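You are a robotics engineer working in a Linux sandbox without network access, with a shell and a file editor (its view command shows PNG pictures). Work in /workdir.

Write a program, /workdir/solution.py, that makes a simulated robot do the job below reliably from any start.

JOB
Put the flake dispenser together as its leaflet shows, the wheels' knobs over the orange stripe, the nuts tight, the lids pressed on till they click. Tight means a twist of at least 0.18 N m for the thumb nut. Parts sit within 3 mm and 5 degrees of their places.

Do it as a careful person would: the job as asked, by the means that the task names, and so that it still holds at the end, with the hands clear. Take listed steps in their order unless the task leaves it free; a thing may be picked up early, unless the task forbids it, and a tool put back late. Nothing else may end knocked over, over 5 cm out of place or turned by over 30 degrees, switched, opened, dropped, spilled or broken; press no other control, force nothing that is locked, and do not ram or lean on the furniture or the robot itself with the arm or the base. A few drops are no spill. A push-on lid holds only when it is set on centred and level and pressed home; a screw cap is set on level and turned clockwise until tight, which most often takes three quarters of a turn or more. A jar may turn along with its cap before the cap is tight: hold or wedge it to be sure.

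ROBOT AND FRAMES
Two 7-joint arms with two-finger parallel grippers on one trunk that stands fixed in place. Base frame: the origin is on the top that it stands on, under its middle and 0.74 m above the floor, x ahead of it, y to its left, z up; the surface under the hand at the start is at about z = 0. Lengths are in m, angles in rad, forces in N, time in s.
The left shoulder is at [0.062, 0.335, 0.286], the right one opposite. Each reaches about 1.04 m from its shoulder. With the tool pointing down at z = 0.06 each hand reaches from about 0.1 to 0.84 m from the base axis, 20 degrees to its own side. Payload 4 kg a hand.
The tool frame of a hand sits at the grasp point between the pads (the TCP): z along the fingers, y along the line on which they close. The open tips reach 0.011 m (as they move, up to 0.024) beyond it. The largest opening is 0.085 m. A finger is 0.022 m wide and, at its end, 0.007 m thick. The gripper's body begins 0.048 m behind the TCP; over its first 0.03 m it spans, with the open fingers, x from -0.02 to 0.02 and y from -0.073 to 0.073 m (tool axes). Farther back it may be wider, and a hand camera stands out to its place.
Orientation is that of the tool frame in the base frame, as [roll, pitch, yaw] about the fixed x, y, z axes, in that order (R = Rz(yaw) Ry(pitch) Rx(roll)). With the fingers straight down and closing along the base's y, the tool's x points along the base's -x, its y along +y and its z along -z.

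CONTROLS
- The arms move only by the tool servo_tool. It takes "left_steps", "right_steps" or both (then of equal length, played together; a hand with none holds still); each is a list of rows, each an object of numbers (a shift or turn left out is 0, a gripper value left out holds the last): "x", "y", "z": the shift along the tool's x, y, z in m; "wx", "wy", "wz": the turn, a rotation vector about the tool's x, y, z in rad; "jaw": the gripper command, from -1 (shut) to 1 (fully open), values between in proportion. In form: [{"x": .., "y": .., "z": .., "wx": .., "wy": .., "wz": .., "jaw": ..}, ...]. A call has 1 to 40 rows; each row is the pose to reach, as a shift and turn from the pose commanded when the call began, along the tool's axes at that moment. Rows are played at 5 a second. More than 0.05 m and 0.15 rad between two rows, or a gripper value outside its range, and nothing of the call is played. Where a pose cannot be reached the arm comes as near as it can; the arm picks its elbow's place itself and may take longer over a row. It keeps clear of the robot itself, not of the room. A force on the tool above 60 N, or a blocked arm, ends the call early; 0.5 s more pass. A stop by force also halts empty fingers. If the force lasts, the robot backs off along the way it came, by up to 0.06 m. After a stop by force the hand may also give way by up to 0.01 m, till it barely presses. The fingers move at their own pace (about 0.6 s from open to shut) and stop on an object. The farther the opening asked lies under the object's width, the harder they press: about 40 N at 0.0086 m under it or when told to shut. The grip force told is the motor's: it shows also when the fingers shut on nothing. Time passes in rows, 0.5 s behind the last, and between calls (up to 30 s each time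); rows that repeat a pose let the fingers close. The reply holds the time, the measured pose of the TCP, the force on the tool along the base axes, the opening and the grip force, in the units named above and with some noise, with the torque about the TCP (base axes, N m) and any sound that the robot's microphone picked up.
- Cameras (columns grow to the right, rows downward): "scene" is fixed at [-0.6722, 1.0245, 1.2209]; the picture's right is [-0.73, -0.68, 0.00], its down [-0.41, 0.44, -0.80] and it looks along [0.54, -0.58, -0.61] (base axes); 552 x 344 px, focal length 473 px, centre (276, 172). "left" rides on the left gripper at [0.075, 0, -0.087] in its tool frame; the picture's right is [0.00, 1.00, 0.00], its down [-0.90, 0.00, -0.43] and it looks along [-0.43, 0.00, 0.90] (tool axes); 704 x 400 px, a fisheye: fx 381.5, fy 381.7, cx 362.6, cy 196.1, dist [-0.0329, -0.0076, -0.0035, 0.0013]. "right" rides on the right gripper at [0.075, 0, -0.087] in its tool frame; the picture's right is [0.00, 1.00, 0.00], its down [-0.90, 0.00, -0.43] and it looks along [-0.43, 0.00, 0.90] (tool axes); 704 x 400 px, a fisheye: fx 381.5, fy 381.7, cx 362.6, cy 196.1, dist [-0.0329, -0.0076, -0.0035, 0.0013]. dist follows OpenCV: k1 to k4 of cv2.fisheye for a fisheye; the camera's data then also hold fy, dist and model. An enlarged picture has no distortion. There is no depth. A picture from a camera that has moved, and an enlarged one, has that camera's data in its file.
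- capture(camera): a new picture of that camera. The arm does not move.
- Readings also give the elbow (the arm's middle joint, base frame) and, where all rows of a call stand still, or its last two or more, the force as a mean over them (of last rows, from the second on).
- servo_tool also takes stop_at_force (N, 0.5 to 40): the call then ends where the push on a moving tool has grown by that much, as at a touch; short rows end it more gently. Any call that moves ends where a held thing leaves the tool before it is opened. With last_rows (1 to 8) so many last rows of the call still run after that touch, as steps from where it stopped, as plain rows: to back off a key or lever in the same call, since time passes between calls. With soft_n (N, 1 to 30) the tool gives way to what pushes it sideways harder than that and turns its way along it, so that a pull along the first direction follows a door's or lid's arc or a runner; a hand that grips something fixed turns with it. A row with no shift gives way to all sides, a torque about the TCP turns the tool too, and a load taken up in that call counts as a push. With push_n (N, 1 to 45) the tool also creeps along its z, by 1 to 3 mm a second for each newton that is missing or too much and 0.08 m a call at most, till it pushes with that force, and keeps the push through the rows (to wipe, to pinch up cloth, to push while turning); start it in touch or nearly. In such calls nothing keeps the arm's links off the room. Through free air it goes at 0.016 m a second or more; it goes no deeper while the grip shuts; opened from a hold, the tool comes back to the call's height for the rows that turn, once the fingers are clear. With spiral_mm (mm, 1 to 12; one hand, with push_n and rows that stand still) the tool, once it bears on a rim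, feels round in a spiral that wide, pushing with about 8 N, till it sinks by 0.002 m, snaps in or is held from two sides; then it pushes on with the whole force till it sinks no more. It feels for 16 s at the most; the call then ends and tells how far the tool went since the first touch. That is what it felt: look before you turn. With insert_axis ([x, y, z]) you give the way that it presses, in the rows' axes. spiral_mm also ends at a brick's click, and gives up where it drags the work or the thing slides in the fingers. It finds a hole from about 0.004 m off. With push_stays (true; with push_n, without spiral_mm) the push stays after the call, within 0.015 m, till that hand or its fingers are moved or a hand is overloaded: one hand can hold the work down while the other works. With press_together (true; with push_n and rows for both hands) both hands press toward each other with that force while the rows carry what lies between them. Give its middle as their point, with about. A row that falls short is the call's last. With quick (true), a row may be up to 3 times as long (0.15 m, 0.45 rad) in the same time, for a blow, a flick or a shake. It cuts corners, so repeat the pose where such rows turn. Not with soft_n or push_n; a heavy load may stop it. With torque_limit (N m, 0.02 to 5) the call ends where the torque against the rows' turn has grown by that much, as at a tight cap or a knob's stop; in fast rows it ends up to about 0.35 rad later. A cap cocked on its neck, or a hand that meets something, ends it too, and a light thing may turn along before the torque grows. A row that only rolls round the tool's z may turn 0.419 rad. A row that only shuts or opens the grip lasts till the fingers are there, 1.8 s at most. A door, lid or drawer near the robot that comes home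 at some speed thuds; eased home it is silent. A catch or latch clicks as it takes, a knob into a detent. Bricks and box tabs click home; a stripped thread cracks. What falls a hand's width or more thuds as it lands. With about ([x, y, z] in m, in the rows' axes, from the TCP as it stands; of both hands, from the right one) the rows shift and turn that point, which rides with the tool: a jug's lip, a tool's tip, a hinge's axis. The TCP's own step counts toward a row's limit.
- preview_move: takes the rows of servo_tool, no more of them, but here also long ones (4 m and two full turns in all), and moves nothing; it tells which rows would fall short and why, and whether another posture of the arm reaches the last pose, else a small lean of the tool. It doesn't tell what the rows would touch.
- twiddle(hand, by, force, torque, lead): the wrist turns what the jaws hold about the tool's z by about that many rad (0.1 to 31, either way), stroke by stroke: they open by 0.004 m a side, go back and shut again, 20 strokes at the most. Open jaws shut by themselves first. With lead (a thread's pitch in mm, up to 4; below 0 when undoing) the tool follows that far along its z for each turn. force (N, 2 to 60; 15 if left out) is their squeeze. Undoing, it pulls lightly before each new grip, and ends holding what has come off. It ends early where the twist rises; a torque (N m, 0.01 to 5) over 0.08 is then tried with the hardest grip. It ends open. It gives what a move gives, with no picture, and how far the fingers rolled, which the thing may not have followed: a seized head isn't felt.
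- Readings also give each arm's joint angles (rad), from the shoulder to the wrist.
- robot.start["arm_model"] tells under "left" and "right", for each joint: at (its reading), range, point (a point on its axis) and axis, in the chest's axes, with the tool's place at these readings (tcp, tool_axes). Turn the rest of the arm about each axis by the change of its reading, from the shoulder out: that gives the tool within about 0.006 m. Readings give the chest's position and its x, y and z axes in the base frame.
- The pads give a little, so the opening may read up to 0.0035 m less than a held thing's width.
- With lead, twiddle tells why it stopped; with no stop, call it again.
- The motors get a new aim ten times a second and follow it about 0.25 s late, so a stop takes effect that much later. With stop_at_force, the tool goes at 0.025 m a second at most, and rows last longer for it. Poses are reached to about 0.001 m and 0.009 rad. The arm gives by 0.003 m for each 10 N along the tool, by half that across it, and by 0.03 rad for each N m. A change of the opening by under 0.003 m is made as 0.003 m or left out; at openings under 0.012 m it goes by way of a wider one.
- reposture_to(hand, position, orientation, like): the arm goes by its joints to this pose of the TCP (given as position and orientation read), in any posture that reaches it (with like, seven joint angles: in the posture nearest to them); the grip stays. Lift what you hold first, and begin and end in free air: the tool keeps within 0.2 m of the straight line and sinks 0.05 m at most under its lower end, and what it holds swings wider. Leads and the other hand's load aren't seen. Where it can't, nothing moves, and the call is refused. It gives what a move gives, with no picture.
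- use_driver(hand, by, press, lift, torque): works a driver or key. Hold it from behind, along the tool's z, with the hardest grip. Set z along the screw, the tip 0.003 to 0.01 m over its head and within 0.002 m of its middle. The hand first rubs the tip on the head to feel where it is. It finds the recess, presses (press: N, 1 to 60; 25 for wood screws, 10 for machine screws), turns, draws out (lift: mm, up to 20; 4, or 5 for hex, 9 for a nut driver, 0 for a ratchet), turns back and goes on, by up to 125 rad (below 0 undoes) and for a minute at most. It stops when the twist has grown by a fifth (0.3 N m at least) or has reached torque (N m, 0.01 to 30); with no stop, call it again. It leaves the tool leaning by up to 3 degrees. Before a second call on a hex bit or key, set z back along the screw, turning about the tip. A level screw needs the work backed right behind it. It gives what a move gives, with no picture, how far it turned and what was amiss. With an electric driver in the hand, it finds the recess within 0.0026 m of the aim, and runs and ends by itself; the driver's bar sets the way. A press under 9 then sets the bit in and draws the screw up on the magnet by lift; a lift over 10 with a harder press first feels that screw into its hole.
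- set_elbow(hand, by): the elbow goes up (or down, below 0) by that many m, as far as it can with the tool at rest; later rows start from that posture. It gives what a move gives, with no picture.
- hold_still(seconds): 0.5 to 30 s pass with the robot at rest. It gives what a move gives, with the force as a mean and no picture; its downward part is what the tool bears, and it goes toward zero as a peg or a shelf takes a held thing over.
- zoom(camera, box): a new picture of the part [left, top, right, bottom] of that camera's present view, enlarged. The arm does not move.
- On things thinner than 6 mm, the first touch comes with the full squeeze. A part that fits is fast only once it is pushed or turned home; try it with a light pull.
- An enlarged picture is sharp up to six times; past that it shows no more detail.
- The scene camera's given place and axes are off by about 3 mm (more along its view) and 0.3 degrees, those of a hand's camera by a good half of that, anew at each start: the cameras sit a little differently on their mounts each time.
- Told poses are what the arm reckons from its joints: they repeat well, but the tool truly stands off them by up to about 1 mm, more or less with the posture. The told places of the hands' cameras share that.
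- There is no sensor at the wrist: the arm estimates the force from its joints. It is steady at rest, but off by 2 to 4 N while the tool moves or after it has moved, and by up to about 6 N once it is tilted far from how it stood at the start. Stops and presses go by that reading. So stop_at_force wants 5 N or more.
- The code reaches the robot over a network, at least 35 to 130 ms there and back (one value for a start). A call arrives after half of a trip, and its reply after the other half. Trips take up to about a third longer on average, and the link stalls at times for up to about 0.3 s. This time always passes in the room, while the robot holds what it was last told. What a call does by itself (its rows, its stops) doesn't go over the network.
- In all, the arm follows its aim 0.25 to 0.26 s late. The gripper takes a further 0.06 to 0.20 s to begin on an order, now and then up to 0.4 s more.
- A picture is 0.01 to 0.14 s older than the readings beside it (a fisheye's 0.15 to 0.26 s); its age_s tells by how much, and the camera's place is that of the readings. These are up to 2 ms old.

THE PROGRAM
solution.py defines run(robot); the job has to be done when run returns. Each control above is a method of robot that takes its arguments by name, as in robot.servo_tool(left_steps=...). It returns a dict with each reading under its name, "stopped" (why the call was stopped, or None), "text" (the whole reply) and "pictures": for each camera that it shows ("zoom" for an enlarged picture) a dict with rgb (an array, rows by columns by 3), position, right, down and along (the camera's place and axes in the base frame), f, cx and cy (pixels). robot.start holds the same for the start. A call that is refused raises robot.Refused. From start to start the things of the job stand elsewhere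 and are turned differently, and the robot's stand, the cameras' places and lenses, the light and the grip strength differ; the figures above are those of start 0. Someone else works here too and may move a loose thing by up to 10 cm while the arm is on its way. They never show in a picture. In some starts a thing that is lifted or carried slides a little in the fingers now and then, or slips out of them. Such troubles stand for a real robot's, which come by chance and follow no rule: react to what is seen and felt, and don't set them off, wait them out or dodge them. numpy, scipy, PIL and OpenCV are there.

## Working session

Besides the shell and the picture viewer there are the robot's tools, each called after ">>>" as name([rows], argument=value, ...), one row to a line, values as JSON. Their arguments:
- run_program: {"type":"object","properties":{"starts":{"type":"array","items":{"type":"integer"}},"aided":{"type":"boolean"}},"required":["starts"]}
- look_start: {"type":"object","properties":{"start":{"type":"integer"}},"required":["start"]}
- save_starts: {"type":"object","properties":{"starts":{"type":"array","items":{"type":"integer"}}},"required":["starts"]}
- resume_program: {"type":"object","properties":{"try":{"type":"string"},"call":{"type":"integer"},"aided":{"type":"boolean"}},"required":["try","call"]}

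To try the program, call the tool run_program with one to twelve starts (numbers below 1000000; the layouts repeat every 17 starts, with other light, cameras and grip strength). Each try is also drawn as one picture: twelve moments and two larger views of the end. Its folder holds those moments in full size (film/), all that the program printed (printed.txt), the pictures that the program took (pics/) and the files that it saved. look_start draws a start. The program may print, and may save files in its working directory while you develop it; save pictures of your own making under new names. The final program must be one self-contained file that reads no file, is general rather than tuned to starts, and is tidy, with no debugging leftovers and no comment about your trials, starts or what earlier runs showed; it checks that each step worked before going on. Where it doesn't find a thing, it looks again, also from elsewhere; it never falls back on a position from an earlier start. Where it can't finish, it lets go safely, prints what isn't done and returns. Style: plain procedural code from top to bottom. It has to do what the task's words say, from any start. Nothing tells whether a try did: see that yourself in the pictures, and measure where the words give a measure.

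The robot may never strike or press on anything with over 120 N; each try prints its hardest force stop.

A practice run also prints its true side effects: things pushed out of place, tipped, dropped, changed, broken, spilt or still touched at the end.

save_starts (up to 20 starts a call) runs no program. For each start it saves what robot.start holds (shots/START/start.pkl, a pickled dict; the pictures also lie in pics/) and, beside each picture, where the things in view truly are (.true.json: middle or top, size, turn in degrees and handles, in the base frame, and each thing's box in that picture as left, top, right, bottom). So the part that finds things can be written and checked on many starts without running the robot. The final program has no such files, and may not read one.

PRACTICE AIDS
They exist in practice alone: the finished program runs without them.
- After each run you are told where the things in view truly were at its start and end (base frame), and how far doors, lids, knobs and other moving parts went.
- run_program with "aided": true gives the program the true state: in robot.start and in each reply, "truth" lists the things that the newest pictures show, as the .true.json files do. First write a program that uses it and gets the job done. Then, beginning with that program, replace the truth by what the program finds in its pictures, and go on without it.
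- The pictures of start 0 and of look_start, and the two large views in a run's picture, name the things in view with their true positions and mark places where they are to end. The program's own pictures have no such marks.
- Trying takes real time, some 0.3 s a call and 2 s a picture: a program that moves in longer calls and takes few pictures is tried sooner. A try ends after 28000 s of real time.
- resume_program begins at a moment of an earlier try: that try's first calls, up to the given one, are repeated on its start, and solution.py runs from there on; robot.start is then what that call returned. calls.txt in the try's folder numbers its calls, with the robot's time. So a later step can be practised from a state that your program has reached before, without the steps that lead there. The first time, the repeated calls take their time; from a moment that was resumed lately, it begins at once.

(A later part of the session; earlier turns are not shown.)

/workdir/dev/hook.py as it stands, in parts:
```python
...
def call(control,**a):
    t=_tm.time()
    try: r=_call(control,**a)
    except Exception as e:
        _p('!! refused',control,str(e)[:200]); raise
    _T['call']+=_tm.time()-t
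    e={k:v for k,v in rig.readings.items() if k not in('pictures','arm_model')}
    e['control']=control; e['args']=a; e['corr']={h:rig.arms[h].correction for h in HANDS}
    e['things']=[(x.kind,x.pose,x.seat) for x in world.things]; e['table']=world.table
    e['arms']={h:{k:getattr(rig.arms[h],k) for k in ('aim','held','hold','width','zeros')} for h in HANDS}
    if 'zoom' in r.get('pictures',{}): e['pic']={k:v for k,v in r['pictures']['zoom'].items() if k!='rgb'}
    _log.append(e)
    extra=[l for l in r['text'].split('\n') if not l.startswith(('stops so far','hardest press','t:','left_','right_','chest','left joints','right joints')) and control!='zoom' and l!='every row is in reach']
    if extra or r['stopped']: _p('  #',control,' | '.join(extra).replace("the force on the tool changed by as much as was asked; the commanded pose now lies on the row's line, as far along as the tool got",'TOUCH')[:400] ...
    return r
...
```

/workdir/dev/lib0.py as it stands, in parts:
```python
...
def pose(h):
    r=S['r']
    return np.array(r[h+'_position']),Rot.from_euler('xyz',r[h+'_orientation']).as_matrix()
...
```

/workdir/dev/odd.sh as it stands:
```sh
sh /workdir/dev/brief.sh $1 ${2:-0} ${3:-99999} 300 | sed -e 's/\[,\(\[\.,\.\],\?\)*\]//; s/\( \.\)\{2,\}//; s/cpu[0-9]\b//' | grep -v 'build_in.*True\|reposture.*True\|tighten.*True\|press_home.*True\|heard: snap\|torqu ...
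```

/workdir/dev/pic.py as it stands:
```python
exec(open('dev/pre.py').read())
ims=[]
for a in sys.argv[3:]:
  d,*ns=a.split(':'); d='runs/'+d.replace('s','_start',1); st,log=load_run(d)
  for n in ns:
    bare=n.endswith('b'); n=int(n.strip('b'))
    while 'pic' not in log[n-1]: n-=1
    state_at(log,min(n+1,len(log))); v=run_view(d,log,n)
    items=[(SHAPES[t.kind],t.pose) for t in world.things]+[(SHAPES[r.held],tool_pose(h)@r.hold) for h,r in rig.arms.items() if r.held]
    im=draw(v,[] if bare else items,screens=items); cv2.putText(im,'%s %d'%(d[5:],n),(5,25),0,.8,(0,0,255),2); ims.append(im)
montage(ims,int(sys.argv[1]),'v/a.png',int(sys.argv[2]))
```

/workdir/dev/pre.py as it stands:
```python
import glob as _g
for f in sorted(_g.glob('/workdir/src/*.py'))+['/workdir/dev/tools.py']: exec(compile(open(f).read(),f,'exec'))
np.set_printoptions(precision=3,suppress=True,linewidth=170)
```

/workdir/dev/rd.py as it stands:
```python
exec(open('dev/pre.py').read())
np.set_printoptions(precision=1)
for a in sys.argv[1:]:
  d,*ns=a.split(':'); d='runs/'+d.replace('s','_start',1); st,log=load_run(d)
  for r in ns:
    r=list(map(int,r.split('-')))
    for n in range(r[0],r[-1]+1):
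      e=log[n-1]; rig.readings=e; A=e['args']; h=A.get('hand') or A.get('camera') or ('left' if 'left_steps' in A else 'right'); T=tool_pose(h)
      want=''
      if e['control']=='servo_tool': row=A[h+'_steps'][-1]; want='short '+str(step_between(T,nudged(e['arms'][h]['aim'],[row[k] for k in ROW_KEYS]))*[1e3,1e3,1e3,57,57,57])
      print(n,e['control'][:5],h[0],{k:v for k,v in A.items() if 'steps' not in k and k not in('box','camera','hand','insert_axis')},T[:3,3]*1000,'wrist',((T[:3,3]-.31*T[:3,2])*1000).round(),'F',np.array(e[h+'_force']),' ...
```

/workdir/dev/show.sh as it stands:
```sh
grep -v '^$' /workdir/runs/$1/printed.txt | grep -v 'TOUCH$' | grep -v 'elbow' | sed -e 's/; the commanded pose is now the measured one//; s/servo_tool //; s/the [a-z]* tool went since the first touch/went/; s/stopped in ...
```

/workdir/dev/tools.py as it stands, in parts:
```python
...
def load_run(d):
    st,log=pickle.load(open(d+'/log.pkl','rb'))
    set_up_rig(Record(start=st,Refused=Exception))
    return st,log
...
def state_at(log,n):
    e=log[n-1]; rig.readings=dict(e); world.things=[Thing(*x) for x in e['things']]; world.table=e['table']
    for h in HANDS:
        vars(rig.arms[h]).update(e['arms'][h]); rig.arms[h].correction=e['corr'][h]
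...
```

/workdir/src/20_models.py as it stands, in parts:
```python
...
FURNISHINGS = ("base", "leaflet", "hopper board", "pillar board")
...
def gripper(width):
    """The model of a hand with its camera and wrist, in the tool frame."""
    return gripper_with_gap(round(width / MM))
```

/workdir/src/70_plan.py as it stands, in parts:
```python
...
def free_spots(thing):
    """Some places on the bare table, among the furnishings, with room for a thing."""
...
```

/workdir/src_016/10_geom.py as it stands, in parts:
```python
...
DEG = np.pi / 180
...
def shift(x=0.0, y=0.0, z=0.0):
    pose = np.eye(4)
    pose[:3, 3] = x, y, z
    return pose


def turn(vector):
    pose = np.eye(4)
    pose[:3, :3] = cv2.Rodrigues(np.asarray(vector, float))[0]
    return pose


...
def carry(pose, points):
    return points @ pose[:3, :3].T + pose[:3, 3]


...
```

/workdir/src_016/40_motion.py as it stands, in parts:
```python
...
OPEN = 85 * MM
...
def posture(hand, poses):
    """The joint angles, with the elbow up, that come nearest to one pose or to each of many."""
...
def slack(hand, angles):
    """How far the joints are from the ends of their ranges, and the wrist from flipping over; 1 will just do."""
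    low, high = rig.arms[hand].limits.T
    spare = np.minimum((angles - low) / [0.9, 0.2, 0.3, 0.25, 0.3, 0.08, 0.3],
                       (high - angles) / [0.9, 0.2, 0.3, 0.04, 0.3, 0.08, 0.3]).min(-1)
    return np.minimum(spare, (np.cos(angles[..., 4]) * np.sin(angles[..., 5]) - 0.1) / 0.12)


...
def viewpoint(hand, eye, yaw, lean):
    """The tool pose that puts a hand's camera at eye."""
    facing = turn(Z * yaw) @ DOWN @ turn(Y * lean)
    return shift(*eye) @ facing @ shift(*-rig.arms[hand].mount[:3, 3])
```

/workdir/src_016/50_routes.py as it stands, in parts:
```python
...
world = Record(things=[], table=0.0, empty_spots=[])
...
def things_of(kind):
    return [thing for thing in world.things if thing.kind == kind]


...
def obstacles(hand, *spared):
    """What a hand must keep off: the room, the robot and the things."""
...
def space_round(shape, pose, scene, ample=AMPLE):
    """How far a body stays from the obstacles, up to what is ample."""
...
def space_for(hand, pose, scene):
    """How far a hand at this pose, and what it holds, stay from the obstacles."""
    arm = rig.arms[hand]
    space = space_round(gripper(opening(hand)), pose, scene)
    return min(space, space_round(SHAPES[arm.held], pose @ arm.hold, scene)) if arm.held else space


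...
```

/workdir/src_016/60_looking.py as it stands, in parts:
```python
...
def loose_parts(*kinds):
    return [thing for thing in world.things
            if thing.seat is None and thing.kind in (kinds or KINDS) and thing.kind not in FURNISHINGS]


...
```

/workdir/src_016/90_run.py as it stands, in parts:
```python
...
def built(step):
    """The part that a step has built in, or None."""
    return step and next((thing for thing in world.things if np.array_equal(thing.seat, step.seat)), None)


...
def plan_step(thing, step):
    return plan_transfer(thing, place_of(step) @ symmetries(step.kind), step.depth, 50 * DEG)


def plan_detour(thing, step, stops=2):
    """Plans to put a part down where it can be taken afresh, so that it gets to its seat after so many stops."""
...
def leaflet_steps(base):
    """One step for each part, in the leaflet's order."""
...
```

```bash
cd /workdir; sed -i 's/build_in.\*True\\|/build_in.*True\\|fasten\\|check_tops.*\\[\\] \\[\\|/' dev/odd.sh; cat dev/brief.sh; grep -c 'heard: snap' runs/016_*/printed.txt; grep -h '^real' runs/016_*/printed.txt; grep -n 'lid' runs/016_start216/printed.txt | sed -n '2p' | cut -c1-80; sh dev/odd.sh 016_start216 60 1000 130 | head -120
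```

```text
sh /workdir/dev/show.sh $1 300 | grep -v 'still_there.*True\|track_assembly.*True\|line_up.*True\|inspect.*True\|twiddle fingers rolled: [0-9.]* | strokes: [0-9]*$' | grep -v 'measure_hold.*\[ *\(-\?[01]\.[0-9]* *\)\{6\}\]' | sed -e 's/ \. -> None//; s/ -> None//; s/ \. / /g; s/out of reach, approached as far as the arm can/OOR/; s/it sank and bears again, or is held from two sides/SANK/' | awk -v a=${2:-0} -v b=${3:-99999} '$1+0>=a && $1+0<=b' | cut -c1-${4:-130}
runs/016_start204/printed.txt:2
runs/016_start211/printed.txt:2
runs/016_start212/printed.txt:2
runs/016_start216/printed.txt:0
runs/016_start218/printed.txt:2
runs/016_start220/printed.txt:2
real 1964 s, in calls 1501 s, cpu 258, sim 1931.3
real 1909 s, in calls 1472 s, cpu 232, sim 1806.6
real 2100 s, in calls 1615 s, cpu 272, sim 2002.4
real 3695 s, in calls 2702 s, cpu 782, sim 3911.6
real 1979 s, in calls 1535 s, cpu 241, sim 1945.9
real 2041 s, in calls 1591 s, cpu 245, sim 1929.7
982:1008 2941 inspect lid@[ 384 -260   18] right -> True [ 0.  -0.2 -1.  -0.   0
 60 166 # head pan, tilt: [0.192, 1.124]
 61 171 # head pan, tilt: [0.192, 1.124]
 62 174 # head pan, tilt: [0.192, 1.124]
 64 179 # head pan, tilt: [0.192, 1.124]
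 65 180 # head pan, tilt: [0.192, 1.124]
 67 184 # head pan, tilt: [0.192, 1.124]
 69 190 # head pan, tilt: [0.192, 1.124]
 70 195 # head pan, tilt: [0.192, 1.124]
 71 197 # head pan, tilt: [0.192, 1.124]
 73 202 # head pan, tilt: [0.192, 1.124]
 74 203 # head pan, tilt: [0.192, 1.124]
 75 204 # head pan, tilt: [0.192, 1.124]
 76 206 # head pan, tilt: [0.192, 1.124]
 76 206 pick catcher@[288 381 11] plan(left c18 t15/15 w3/23) -> True w 2.8 
 77 211 # head pan, tilt: [0.192, 1.124]
 78 214 # head pan, tilt: [0.192, 1.124]
 80 216 # head pan, tilt: [0.192, 1.124]
 82 221 # head pan, tilt: [0.192, 1.124]
 84 222 # head pan, tilt: [0.192, 1.124]
 85 223 # head pan, tilt: [0.192, 1.124]
 86 224 # head pan, tilt: [0.192, 1.124]
 87 225 # head pan, tilt: [0.192, 1.124]
 88 226 # head pan, tilt: [0.192, 1.124]
 89 227 # head pan, tilt: [0.192, 1.124]
 89 227 dip_in left catcher+0 -> True [-0.2 -0.3 3.4 -0. -0. -0.1] 
 92 230 # head pan, tilt: [0.192, 1.124]
 93 232 # head pan, tilt: [0.192, 1.124]
 94 236 # head pan, tilt: [0.192, 1.124]
 96 240 # head pan, tilt: [0.192, 1.124]
 98 243 # head pan, tilt: [0.192, 1.124]
 100 250 # head pan, tilt: [0.192, 1.124]
 101 251 # head pan, tilt: [0.192, 1.124]
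 103 255 # head pan, tilt: [0.192, 1.124]
 106 262 # head pan, tilt: [0.192, 1.124]
 108 265 # head pan, tilt: [0.192, 1.124]
 109 268 # head pan, tilt: [0.192, 1.124]
 110 274 # reposture_to head pan, tilt: [0.192, 1.124]
 111 279 # head pan, tilt: [0.192, 1.124]
 112 284 # head pan, tilt: [0.192, 1.124]
 113 286 # head pan, tilt: [0.192, 1.124]
 115 290 # head pan, tilt: [0.192, 1.124]
 116 291 # head pan, tilt: [0.192, 1.124]
 117 293 # head pan, tilt: [0.192, 1.124]
 118 294 # head pan, tilt: [0.192, 1.124]
 118 294 pick pillar@[187 231 27] plan(right c7 t0/0 w22/42) -> True w 21.7 
 119 301 # head pan, tilt: [0.192, 1.124]
 120 302 # head pan, tilt: [0.192, 1.124]
 123 305 # head pan, tilt: [0.192, 1.124]
 125 307 # head pan, tilt: [0.192, 1.124]
 127 308 # head pan, tilt: [0.192, 1.124]
 128 313 # head pan, tilt: [0.192, 1.124]
 130 315 # head pan, tilt: [0.192, 1.124]
 131 317 # head pan, tilt: [0.192, 1.124]
 132 322 # head pan, tilt: [0.192, 1.124]
 133 327 # head pan, tilt: [0.192, 1.124]
 134 328 # head pan, tilt: [0.192, 1.124]
 137 335 # head pan, tilt: [0.192, 1.124]
 139 339 # head pan, tilt: [0.192, 1.124]
 141 345 # head pan, tilt: [0.192, 1.124]
 142 349 # head pan, tilt: [0.192, 1.124]
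 143 351 # reposture_to head pan, tilt: [0.192, 1.124]
 144 356 # head pan, tilt: [0.192, 1.124]
 145 361 # head pan, tilt: [0.192, 1.124]
 146 364 # head pan, tilt: [0.192, 1.124]
 149 373 # head pan, tilt: [0.192, 1.124]
 152 380 # head pan, tilt: [0.192, 1.124]
 154 383 # head pan, tilt: [0.192, 1.124]
 156 392 # head pan, tilt: [0.192, 1.124]
 157 397 # head pan, tilt: [0.192, 1.124]
 159 401 # head pan, tilt: [0.192, 1.124]
 160 403 # head pan, tilt: [0.192, 1.124]
 161 404 # head pan, tilt: [0.192, 1.124]
 162 405 # head pan, tilt: [0.192, 1.124]
 162 405 pick pillar@[209 386 36] plan(left c8 t15/15 w22/42) -> True w 20.5 
 164 412 # head pan, tilt: [0.192, 1.124]
 165 414 # head pan, tilt: [0.192, 1.124]
 167 415 # head pan, tilt: [0.192, 1.124]
 169 417 # head pan, tilt: [0.192, 1.124]
 171 419 # head pan, tilt: [0.192, 1.124]
 174 425 # head pan, tilt: [0.192, 1.124]
 175 427 # head pan, tilt: [0.192, 1.124]
 176 432 # head pan, tilt: [0.192, 1.124]
 178 437 # head pan, tilt: [0.192, 1.124]
 181 442 # head pan, tilt: [0.192, 1.124]
 183 448 # head pan, tilt: [0.192, 1.124]
 185 452 # head pan, tilt: [0.192, 1.124]
 187 457 # head pan, tilt: [0.192, 1.124]
 189 460 # head pan, tilt: [0.192, 1.124]
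 190 465 # head pan, tilt: [0.192, 1.124]
 191 470 # head pan, tilt: [0.192, 1.124]
 193 475 # head pan, tilt: [0.192, 1.124]
 194 476 # head pan, tilt: [0.192, 1.124]
 195 478 # head pan, tilt: [0.192, 1.124]
 196 479 # head pan, tilt: [0.192, 1.124]
 196 479 pick plate@[378 384 19] plan(left c5 t0/0 w56/76) -> True w 56.1 
 197 484 # head pan, tilt: [0.192, 1.124]
 198 487 # head pan, tilt: [0.192, 1.124]
 200 489 # head pan, tilt: [0.192, 1.124]
 202 491 # head pan, tilt: [0.192, 1.124]
 204 492 # head pan, tilt: [0.192, 1.124]
 207 496 # head pan, tilt: [0.192, 1.124]
 208 498 # head pan, tilt: [0.192, 1.124]
 209 502 # head pan, tilt: [0.192, 1.124]
 211 507 # head pan, tilt: [0.192, 1.124]
 213 511 # head pan, tilt: [0.192, 1.124]
 215 518 # head pan, tilt: [0.192, 1.124]
 216 522 # head pan, tilt: [0.192, 1.124]
 219 530 # head pan, tilt: [0.192, 1.124]
 220 533 # head pan, tilt: [0.192, 1.124]
 222 538 # head pan, tilt: [0.192, 1.124]
 224 541 # head pan, tilt: [0.192, 1.124]
 225 545 # head pan, tilt: [0.192, 1.124]
 226 550 # reposture_to head pan, tilt: [0.192, 1.124]
 227 556 # head pan, tilt: [0.192, 1.124]
 228 561 # head pan, tilt: [0.192, 1.124]
 229 564 # head pan, tilt: [0.192, 1.124]
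 231 568 # head pan, tilt: [0.192, 1.124]
 232 570 # head pan, tilt: [0.192, 1.124]
 233 571 # head pan, tilt: [0.192, 1.124]
 234 572 # head pan, tilt: [0.192, 1.124]
```

```bash
cd /workdir && grep -c 'head pan' runs/016_*/printed.txt | tr '\n' ' '; for f in runs/016_*/printed.txt; do sed -i -E 's/( \| )?head pan, tilt: \[[^]]*\]//; /# (servo_tool|reposture_to|set_elbow) *$/d' $f; done; sed -i "s/'chest','left joints'/'chest','head pan','left joints'/" dev/hook.py; echo; sh dev/odd.sh 016_start216 234 1010 130 | grep -v 'pick.*True' | head -110
```

```text
runs/016_start204/printed.txt:0 runs/016_start211/printed.txt:0 runs/016_start212/printed.txt:0 runs/016_start216/printed.txt:1002 runs/016_start218/printed.txt:0 runs/016_start220/printed.txt:0 
 234 572 route right 
 234 572 travel right -> False 
 258 687 # twiddle | fingers rolled: 17.104 | strokes: 6
 259 746 # twiddle | fingers rolled: 12.741 | strokes: 5
 311 971 # twiddle | fingers rolled: 17.802 | strokes: 6
 312 1044 # twiddle | fingers rolled: 15.708 | strokes: 6
 343 1158 measure_hold right [-0.2 0.2 4.9 -0.1 -0.1 0. ] sc 0.54/0.83 
 364 1203 give_up chute@[187 -82 19] 
 364 1203 make_room chute@[187 -82 19] chute+45 cpu12
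 422 1342 search [chute@[187 -82 20]] cpu41
 422 1342 find_anywhere cpu45
 430 1392 give_up chute@[187 -82 19] 
 430 1392 make_room chute@[187 -82 19] chute+45 cpu14
 486 1530 search [chute@[188 -82 19]] cpu48
 486 1530 find_anywhere cpu51
 511 1635 measure_hold right [-0.6 0.2 7.9 -0.1 0.1 0.1] sc 0.34/0.66 
 515 1642 holding right -> False 
 515 1642 put_down right . -> True 
 526 1673 still_there chute@[540 -260 19] right -> False [-0.3 -0.3 -0.3] sc 0.72/0.72 
 526 1673 give_up chute@[540 -261 19] 
 526 1673 search [] 
 526 1673 find_near [540 -261 19] 
 526 1673 pick chute@[540 -260 19] plan(right c19 t15/75 w52/72) -> False w 71.9 
 580 1790 search [chute@[541 -261 19]] cpu42
 580 1790 find_anywhere cpu45
 590 1847 still_there chute@[540 -260 19] right -> False [0.2 -0.1 -0.3] sc 0.71/0.71 
 590 1847 give_up chute@[540 -260 19] 
 590 1847 search [] 
 590 1847 find_near [540 -260 19] 
 590 1847 pick chute@[540 -260 19] plan(right c22 t15/75 w52/72) -> False w 71.9 
 645 1967 search [chute@[540 -260 19]] cpu45
 645 1967 find_anywhere cpu48
 655 2024 still_there chute@[540 -260 18] right -> False [-0.4 0.1 -0.1] sc 0.73/0.73 
 655 2024 give_up chute@[540 -260 18] 
 655 2024 search [] 
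 655 2024 find_near [540 -260 18] 
 655 2024 pick chute@[540 -260 18] plan(right c26 t15/75 w52/72) -> False w 71.9 
 709 2142 search [chute@[540 -260 18]] cpu45
 709 2142 find_anywhere cpu48
 732 2233 holding right -> False 
 732 2233 put_down right . -> True 
 759 2303 holding left -> False 
 759 2303 put_down left . -> True 
 782 2364 measure_hold right [-0.4 0.2 5.1 -0. -0.3 -0. ] sc 0.49/0.76 
 930 2721 # | heard: thud | the held thing left the tool
 930 2721 travel right -> False 
 937 2731 search [hopper@[373 -13 23]] cpu39
 937 2731 find_near [373 -88 207] cpu39
 937 2731 holding right -> False cpu39
 937 2731 line_up right hopper+45 -> False [0. 0. 0. 0. 0. 0.] cpu39
 937 2731 holding right -> False 
 937 2731 holding right -> False 
 937 2731 holding right -> False 
 937 2731 holding right -> False 
 943 2774 look_at_seat right hopper+45 sc 0.32/0.39 
 960 2827 measure_hold right [1. 0.3 2.7 0.1 -0.8 -0.1] sc 0.52/0.64 
 964 2834 holding right -> False 
 964 2834 put_down right . -> True 
```

```bash
cd /workdir && sh dev/odd.sh 016_start216 965 1500 130 | grep -v 'holding' | head -60; python3 -c "
import pickle
st,log=pickle.load(open('runs/016_start216/log.pkl','rb')); print(st.keys(), st['pictures'].keys()); print(st['text'][:900])"
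```

```text
 980 2879 pick hopper@[541 -259 23] plan(right c16 t60/30 w59/79) -> True w 58.9 
1011 2948 still_there lid@[384 -260 17] right -> False [-0.2 -0.1 -0.1] sc 0.80/0.80 
1011 2948 give_up lid@[383 -260 17] 
1017 2959 search [lid@[384 -260 17]] cpu14
1017 2959 find_near [383 -260 17] cpu14
1017 2959 pick lid@[384 -260 17] plan(right c5 t0/0 w22/42) -> False w 41.8 cpu14
1032 3007 pick lid@[383 -260 17] plan(right c5 t0/0 w22/42) -> True w 22.0 
1046 3031 dip_in right lid-45 -> True [0.1 -0.1 4.1 -0. -0.2 0.1] 
1047 3032 lower right [0.5 0.5 4. -0. -0.3 0.1] 
1049 3034 sink right lid-45 -> False [0.7 1.1 3.4 0.7 -0.6 0.1] 
1062 3053 dip_in right lid-45 -> True [-0.2 -0.1 4.1 0.1 0.2 -0.1] 
1063 3054 lower right [-0.4 0.1 3.6 0.1 0.2 0.1] 
1065 3056 sink right lid-45 -> False [-0.4 0.5 3.5 0.2 0.2 -0. ] 
1071 3063 measure_hold right [-1.1 -0.6 1.6 0.3 25.6 -0.1] sc 0.22/0.41 
1073 3067 measure_hold right [1.4 0.2 7.5 -0.1 -25.6 0.1] sc 0.27/0.33 
1079 3078 dip_in right lid-45 -> True [-1. 0.1 4.3 0. -0.1 0. ] 
1080 3079 lower right [-0.9 0.3 3.9 -0. -0.2 0. ] 
1082 3080 measure_hold right [-4.3 -0.1 -6.5 0.2 21.9 0.1] sc 0.33/0.41 
1082 3080 sink right lid-45 -> False [-0.2 8.5 12.1 21.7 -2.7 -0.1] 
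1089 3098 lower right [0.6 1.2 12.1 0.2 0.1 -0.1] 
1090 3100 put_down right . -> False 
1094 3112 measure_hold right [1.5 0.1 7.4 -0. -19.4 0.1] sc 0.30/0.36 
1096 3115 lower right [-0.4 0.2 -2. -0.1 -0.2 -0.1] 
1098 3118 put_down right . -> True 
1098 3118 set_aside right 
1106 3135 look_at_seat right lid-45 sc 0.40/0.40 
1106 3135 give_up lid@[540 -260 5] 
1106 3135 inspect lid@[540 -260 5] right -> False [0. 0. 0. 0. -0. -0.] tilt 0 
1125 3190 pick lid@[295 -272 18] plan(left c5 t0/0 w22/42) -> True w 22.0 
1138 3211 dip_in left lid-45 -> True [0.2 0.2 4.5 0.2 0.1 0.1] 
1139 3212 lower left [0.1 -0.2 4.5 0.2 0.1 0.1] 
1141 3213 sink left lid-45 -> False [0.4 0.2 4.4 0.6 0. -0. ] 
1154 3232 dip_in left lid-45 -> True [0.3 -0.7 4.3 -0.1 0. 0. ] 
1155 3233 lower left [0.5 -0.3 4.5 -0.1 0.1 0. ] 
1157 3234 measure_hold left [-0.9 -0.6 -4.8 0.2 13.8 0.3] sc 0.43/0.51 
1157 3234 sink left lid-45 -> False [0.4 -6. 9.8 -13.9 1.8 -0.4] 
1162 3240 measure_hold left [-0.9 0.5 5.6 -0.3 -14.8 0.2] sc 0.41/0.48 
1170 3253 dip_in left lid-45 -> True [0.5 -0.7 3.9 0.1 0.2 -0.2] 
1171 3254 lower left [1. -0.3 2.8 0.1 0.2 -0.2] 
1173 3256 measure_hold left [3.5 0.1 -4.8 -0.1 1.8 0.1] sc 0.46/0.53 
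1173 3256 sink left lid-45 -> False [-0.1 -4.8 7.4 -1.6 0.1 -0.2] 
1177 3267 measure_hold left [-3.3 -0.3 4. -0. -1.9 0.2] sc 0.40/0.47 
1181 3274 put_down left . -> True 
1181 3274 set_aside left 
1196 3310 search [] cpu17
1196 3310 find_near [168 53 235] cpu17
1196 3310 look_at_seat left lid-45 sc 0.51/0.51 cpu21
1196 3310 give_up lid@[540 360 6] 
1196 3310 inspect lid@[540 360 6] left -> False [0. 0. 0. 0. 0. -0.] tilt 0 
1252 3450 search [lid@[540 360 7],lid@[539 -259 7]] cpu22
1252 3450 find_anywhere cpu24
1252 3450 give_up lid@[540 360 7] 
1252 3450 inspect lid@[540 360 7] left -> False [0. 0. 0. -0. -0. 0.] tilt 0 
1252 3450 give_up lid@[539 -259 7] 
1252 3450 inspect lid@[539 -259 7] right -> False [0. 0. 0. 0. 0. 0.] tilt 0 
1307 3589 search [lid@[541 360 7],lid@[539 -259 7]] cpu26
1307 3589 find_anywhere cpu28
1307 3589 give_up lid@[541 360 7] 
1307 3589 inspect lid@[541 360 7] left -> False [0. 0. 0. -0. 0. 0.] tilt 0 
1307 3589 give_up lid@[539 -259 7] 
dict_keys(['stopped', 'text', 't', 'left_position', 'left_orientation', 'left_force', 'left_torque', 'left_grip_width', 'left_grasp_force', 'left_joint angles', 'left_elbow', 'right_position', 'right_orientation', 'right_force', 'right_torque', 'right_grip_width', 'right_grasp_force', 'right_joint angles', 'right_elbow', 'chest position', 'chest axes', 'head pan, tilt', 'pictures', 'arm_model']) dict_keys(['scene', 'right', 'left'])
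t: 0.0
left_position: [0.5361, 0.0901, 0.2906]
left_orientation: [-3.14, 0.001, -3.142]
left_force: [0.0, 0.0, 0.0]
left_torque: [0.0, 0.0, 0.0]
left_grip_width: 0.0853
left_grasp_force: 0.1
left_joint angles: [0.22, 0.6, -0.473, 1.143, 0.262, 1.454, 2.492]
left_elbow: [0.291, 0.2851, 0.635]
right_position: [0.3857, -0.3824, 0.3331]
right_orientation: [-3.141, 0.0, -3.141]
right_force: [0.0, 0.0, 0.0]
right_torque: [0.0, 0.0, 0.0]
right_grip_width: 0.0853
right_grasp_force: 0.2
right_joint angles: [-2.285, -0.731, -1.173, 1.696, -0.674, 1.737, -2.044]
right_elbow: [0.24, -0.108, 0.5949]
chest position: [0.0001, -0.0001, 0.2859]
chest axes: [[1.0, -0.0001, 0.0], [0.0001, 1.0, 0.0], [0.0, 0.0, 1.0]]
head pan, tilt: [0.192, 1.124]
```

View /workdir/runs/016_start216/film.png

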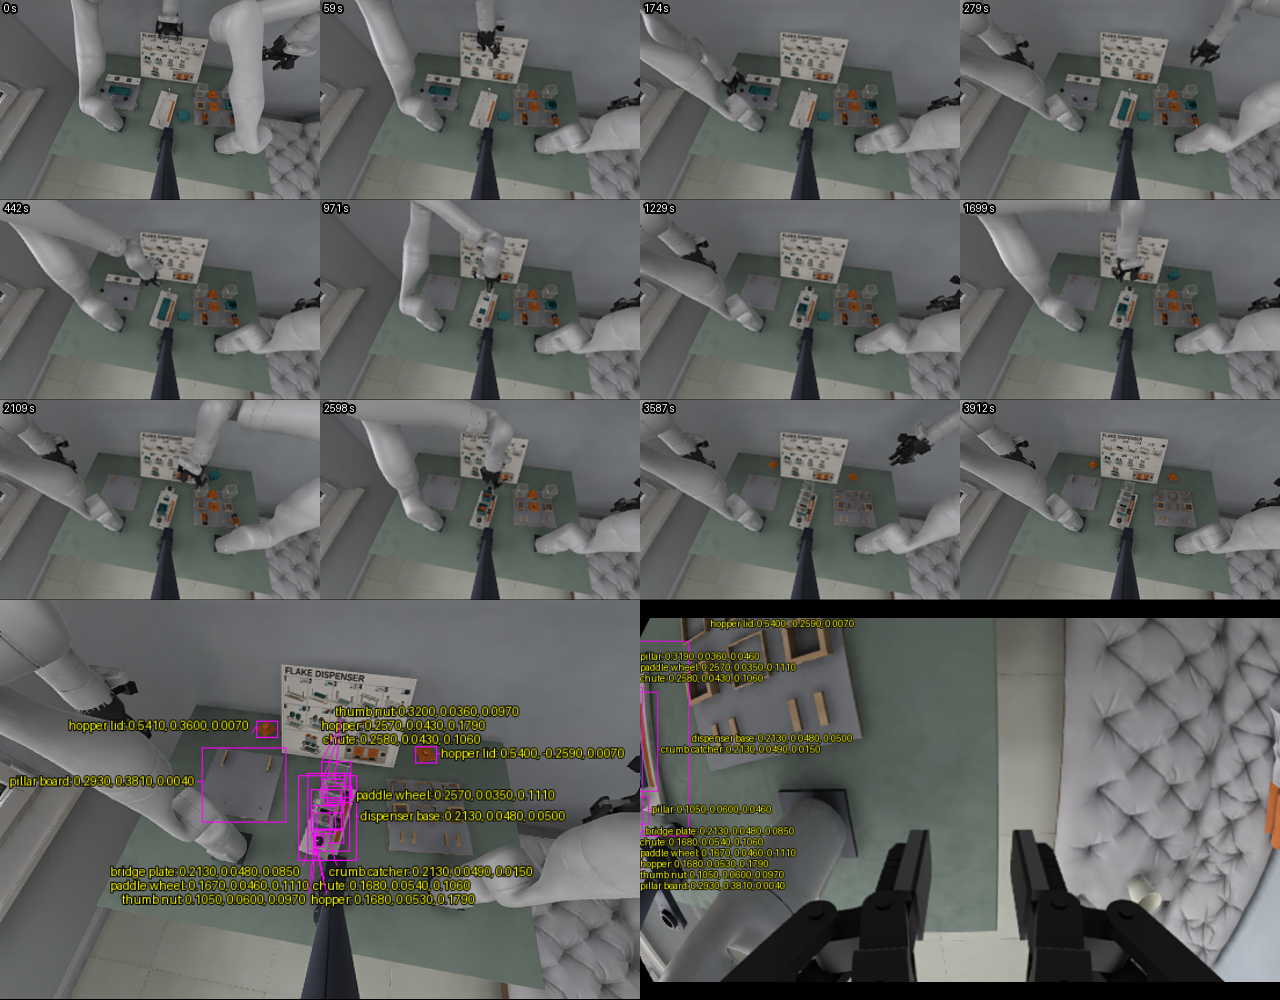

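```bash
cd /workdir && for s in 204 211 212 218 220; do echo $s; grep -A9 'dip_in.*lid' runs/016_start$s/printed.txt | grep 'dip_in\|lower\|sink\|snap\|look_at_seat' | sed -e 's/  */ /g' | cut -c1-100; done; python3 dev/rd.py 016s216:1041-1048; python3 dev/pic.py 4 350 016s216:1011:1040:1049:1049b:1071:1073:1141:1157
```

```text
204
 595 1772 dip_in right lid-45 . -> True [ 0.3 0.2 4.3 -0.1 0.1 -0.2] 
 596 1773 lower right . -> None [-0.2 0.1 -0.5 -0.2 0. -0. ] 
 597 1773 sink right lid-45 . -> True [-0.4 -0.3 -0.7 -0.1 0. -0.1] 
 651 1888 dip_in right lid+45 . -> True [-0.1 -0. 4.4 0.3 -0.1 0.1] 
 652 1889 lower right . -> None [-0.2 0.2 -0.7 0.3 -0.1 0.1] 
 653 1889 sink right lid+45 . -> True [-0.1 -0.2 -0.6 0.2 -0.2 0.1] 
 661 1904 look_at_seat right lid+45 -> lid@[350 20 234] [0.3 0.2 0.5 0.3 0.1 0.1] sc 0.86/0.86 cpu4
211
 553 1596 dip_in right lid+45 . -> True [-0.6 -0.1 3.2 0. -0.1 0.3] 
 554 1597 lower right . -> None [-0.3 0.3 -1.1 0. -0.1 0.2] 
 555 1597 sink right lid+45 . -> True [-0.3 0. -1. 0. -0.2 0.3] 
 624 1760 dip_in right lid-45 . -> True [-0.5 -0.5 4.2 -0.2 -0. 0.1] 
 625 1760 lower right . -> None [-0.2 0.1 -0.9 -0.1 0. 0.1] 
 626 1760 sink right lid-45 . -> True [-0.5 0.1 -0.9 -0. 0. 0. ] 
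 637 1778 look_at_seat right lid-45 -> lid@[296 -42 236] [ 0.1 0.5 0.2 -0.3 -0.3 -0. ] sc 0.86/0.86 
212
 633 1834 dip_in right lid+45 . -> True [ 0. 0.3 4.1 -0.1 0. -0. ] 
 634 1835 lower right . -> None [ 0.2 0.1 -0.3 -0.1 0. -0. ] 
 635 1835 sink right lid+45 . -> True [ 0. 0.8 -0.4 0.1 0.1 -0. ] 
 694 1956 dip_in right lid-45 . -> True [ 0.1 0.1 3.9 0.2 -0.3 -0. ] 
 695 1957 lower right . -> None [-0.9 0.4 0. 0. 0. 0.1] 
 696 1957 sink right lid-45 . -> True [-0.3 0.2 -0.1 -0.2 -0.4 0. ] 
 704 1972 look_at_seat right lid-45 -> lid@[328 -24 238] [-0. -0.5 1. 0.2 0. -0.4] sc 0.85/0.85 cpu4
218
 631 1815 dip_in right lid-45 . -> True [ 0. -0. 3.8 0.1 -0. -0. ] 
 632 1816 lower right . -> None [-0.1 -0.4 -0.9 0. 0.1 -0. ] 
 633 1816 sink right lid-45 . -> True [-0.3 -0.6 -0.8 0. 0. -0. ] 
 641 1831 look_at_seat right lid-45 -> lid@[302 5 233] [-0.2 -0.8 -0.2 -0.2 -0.2 0. ] sc 0.90/0.90 
 677 1902 dip_in right lid+45 . -> True [ 0. -0.1 4.2 -0.1 0.1 -0.1] 
 678 1903 lower right . -> None [-0.1 -0.6 -0.1 -0.2 0. -0.1] 
 679 1903 sink right lid+45 . -> True [-0.2 -0. -0.3 0.1 -0. -0. ] 
 687 1918 look_at_seat right lid+45 -> lid@[258 -72 233] [ 0.5 0.6 0.6 -0.2 -0.2 -0.1] sc 0.89/0.89 
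220
 593 1757 dip_in right lid+45 . -> True [-0. -0.2 3.8 -0. 0.2 0. ] 
 594 1758 lower right . -> None [ 0.2 -0.3 -0.8 -0. 0.2 0. ] 
 595 1758 sink right lid+45 . -> True [ 0.1 -0.8 -0.9 -0.1 0.2 0. ] 
 603 1775 look_at_seat right lid+45 -> lid@[298 107 239] [ 0.3 -0.2 -0.3 0.1 -0.2 0.1] sc 0.87/0.88 
 639 1850 dip_in right lid-45 . -> True [ 0.1 -0.1 4.3 -0.1 -0.2 0.1] 
 640 1851 lower right . -> None [-0.2 0. 1. -0.2 -0.1 0. ] 
 641 1851 sink right lid-45 . -> True [ 0.4 0. 0.8 -0.2 -0.2 0. ] 
1041 servo r {'stop_at_force': 10} [169.7  55.  270.9] wrist [170.  55. 581.] F [ 1.4 -3.2  1.6] w22.0 short [ 0.2 -0.3 -0.   0.2  0.2 -0. ] [-0.8  0.3  0.7  1.7 -0.2  1.2  0.1]
1042 servo r {'stop_at_force': 10} [168.2  53.8 275.7] wrist [138.  26. 583.] F [ 0.2 -2.2  0. ] w22.0 short [ 0.1 -0.4  1.  -0.2 -0.1 -0.2] [-0.8  0.2  0.7  1.8 -0.3  1.1  0.1]
1043 servo r {'stop_at_force': 10} [167.6  53.9 266.5] wrist [137.  27. 574.] F [ 0.  -0.4  2.7] w22.0 short [ 0.1  0.2 -0.1 -0.2 -0.  -0. ] [-0.8  0.2  0.7  1.8 -0.3  1.1  0.1]
1044 servo r {'stop_at_force': 10} [163.2  50.7 266.5] wrist [132.  23. 574.] F [ 1.4 -1.1  0.9] w22.0 short [-0.2  0.2 -0.1 -0.1 -0.2 -0.1] [-0.8  0.2  0.7  1.8 -0.3  1.1  0.1]
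1045 servo r {'stop_at_force': 10} [167.9  53.6 262.1] wrist [168.  53. 572.] F [-0.1 -2.2  2.2] w22.0 short [ 0.3 -0.2  0.2  0.2 -0.   0.1] [-0.8  0.3  0.7  1.7 -0.2  1.2  0.1]
1046 servo r {'stop_at_force': 10} [169.4  55.  262.2] wrist [170.  54. 572.] F [-1.4 -1.6  2.5] w22.0 short [ 0.2  0.   0.3  0.2 -0.   0.1] [-0.8  0.3  0.7  1.7 -0.2  1.2  0.1]
1047 servo r {'stop_at_force': 8} [169.8  55.6 262.1] wrist [170.  55. 572.] F [ 1.2 -1.7  0.5] w22.0 short [-0.5 -0.3  8.2  0.3 -0.   0.1] [-0.8  0.3  0.7  1.7 -0.2  1.2  0.1]
1048 servo r {'push_n': 10} [169.8  56.  261.4] wrist [168.  52. 571.] F [ 0.9 -2.8  9.2] w22.0 short [-0.3  0.  -0.6  0.2 -0.6  0.1] [-0.8  0.3  0.7  1.7 -0.2  1.2  0.1]
```

View /workdir/v/a.png

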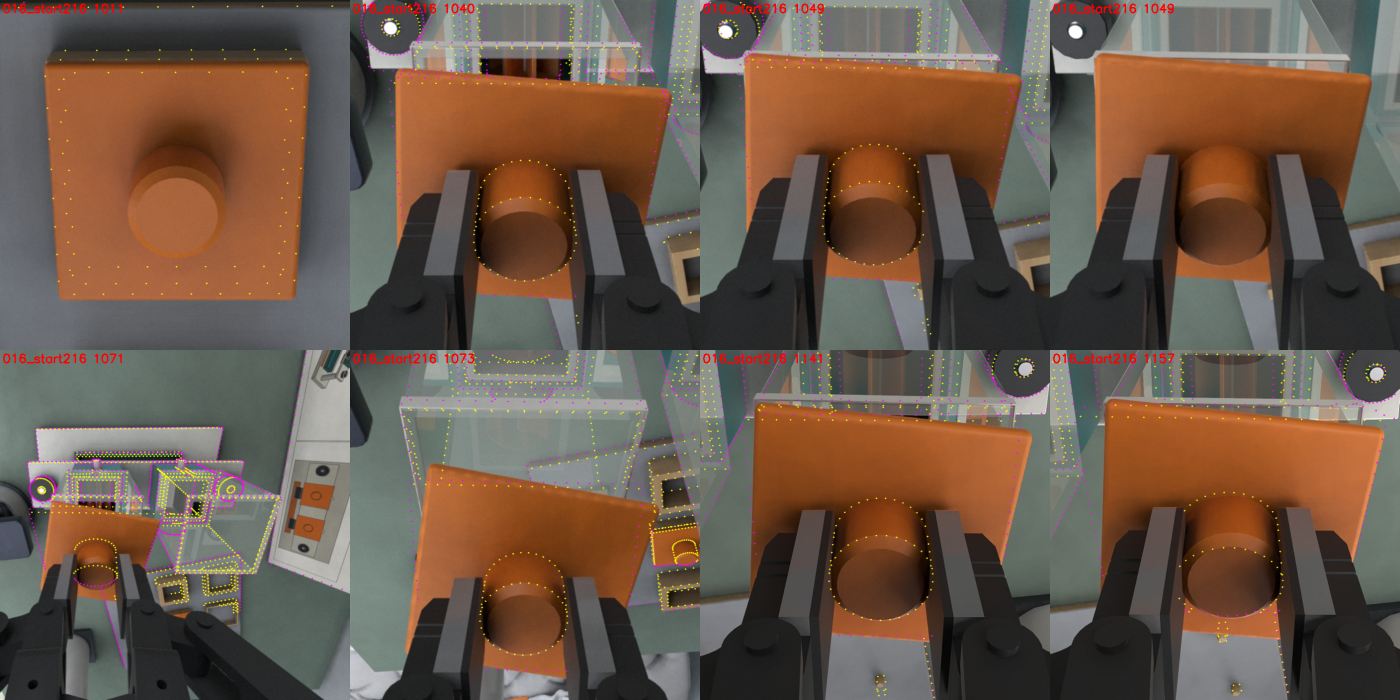

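```bash
cd /workdir && export OMP_NUM_THREADS=1 OPENBLAS_NUM_THREADS=1; python3 - <<'E'
exec(open('dev/pre.py').read())
st,log=load_run('runs/016_start216'); state_at(log,1106)
print([(x.kind,(x.pose[:3,3]*1000).round().tolist()) for x in world.things if x.kind in FURNISHINGS])
point=np.array([.54,-.26,.005]); each='right'; scene=obstacles(each)
for height in (.22,.3,.38):
  o=[]
  for yaw in np.arange(12)*30*DEG:
    facing = shift(*point) @ turn(Z * yaw)
    poses = np.array([viewpoint(each, carry(facing, height * np.array(eye)), yaw, lean * DEG) for *eye, lean in ((0.05, 0.33, 1, 18), (-0.42, 0, 0.95, 0), (0.05, -0.33, 1, 18))])
    o.append('%.0f:%.1f/%.0f/%.0f'%(yaw/DEG,slack(each,posture(each,poses)).min(),1000*min(space_for(each,p,scene) for p in poses),1000*min(space_round(gripper(OPEN),p,scene) for p in poses)))
  print(height,*o)
state_at(log,364); step=[s for s in leaflet_steps(things_of('base')[0]) if not built(s)][0]; th=loose_parts('chute')[0]
_w=way_in; L=[]
def way_in(hand,pose,spreads,width,*a):
    r=_w(hand,pose,spreads,width,*a); L.append((hand,len(spreads),np.isfinite(r.cost))); return r
_p=plan_transfer
from collections import Counter
def plan_transfer(t,targets,*a):
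    L.clear(); p=_p(t,targets,*a); print((t.pose[:3,3]*1000).round(),len(targets),p and (p.hand,round(p.cost),(p.target.pose[:3,3]*1000).round()),dict(Counter(map(lambda x:'%.1s%d%.1s'%x,L)))); return p
print(np.array(free_spots(th))[:,:2].tolist())
plan_step(th,step); plan_detour(th,step)
E
python3 dev/pic.py 3 400 016s216:360:362:526
```

```text
[('base', [213.0, 47.0, -6.0]), ('leaflet', [540.0, 63.0, 134.0]), ('hopper board', [294.0, -272.0, -7.0]), ('pillar board', [292.0, 381.0, -7.0])]
0.22 0:-0.3/-101/-101 30:0.2/-115/-115 60:1.4/-85/-85 90:2.6/-25/-34 120:2.9/-13/-13 150:1.9/-3/-3 180:1.4/-3/-3 210:1.4/4/4 240:2.7/9/9 270:3.2/-20/-30 300:2.1/-79/-79 330:0.9/-114/-114
0.3 0:-0.1/-106/-106 30:0.1/-131/-131 60:1.4/-109/-109 90:2.7/-51/-60 120:2.9/-14/-13 150:2.8/-21/-21 180:2.9/-36/-36 210:3.1/-26/-26 240:3.1/6/-2 270:3.1/-47/-57 300:2.1/-105/-105 330:0.8/-132/-132
0.38 0:-0.8/-111/-111 30:-2.5/-147/-147 60:-1.6/-134/-134 90:2.1/-78/-87 120:2.9/-21/-32 150:2.8/-50/-50 180:2.8/-70/-70 210:3.0/-56/-56 240:3.1/-14/-22 270:3.0/-73/-83 300:1.0/-130/-130 330:-2.0/-149/-149
[[0.5399999999999998, 0.36000000000000076], [0.5399999999999998, -0.2599999999999998], [0.5399999999999998, 0.2800000000000007], [0.5399999999999998, 0.20000000000000062], [0.5399999999999998, 0.12000000000000055], [0.5399999999999998, -0.17999999999999972], [0.5399999999999998, 0.04000000000000048], [0.3599999999999999, 0.1800000000000006]]
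[188. -82.  20.] 2 None {'r2F': 30}
[188. -82.  20.] 44 None {'r2F': 50}
[188. -82.  20.] 266 ('right', 10, array([ 543., -260.,   33.])) {'r2F': 19, 'r2T': 1, 'r1T': 1}
[ 540. -260.   19.] 44 None {'r2F': 20}
[ 540. -260.   19.] 2 None {}
[188. -82.  20.] 263 ('right', 10, array([ 541., -257.,   33.])) {'r2F': 19, 'r2T': 1, 'r1T': 1}
[ 540. -260.   19.] 44 None {'l2F': 60, 'r2F': 56, 'r2T': 4, 'r1F': 21}
[ 540. -260.   19.] 2 None {'l2F': 30, 'r2F': 20}
[188. -82.  20.] 261 ('right', 10, array([ 541., -263.,   33.])) {'r2F': 19, 'r2T': 1, 'r1F': 2, 'r1T': 1}
[ 540. -260.   19.] 44 ('right', 18, array([ 540., -267.,   52.])) {'r2F': 48, 'r2T': 6, 'r1F': 21, 'r1T': 1}
[ 540. -260.   28.] 2 ('right', 4, array([257.,  43., 135.])) {'r2T': 1, 'r1T': 2}
```

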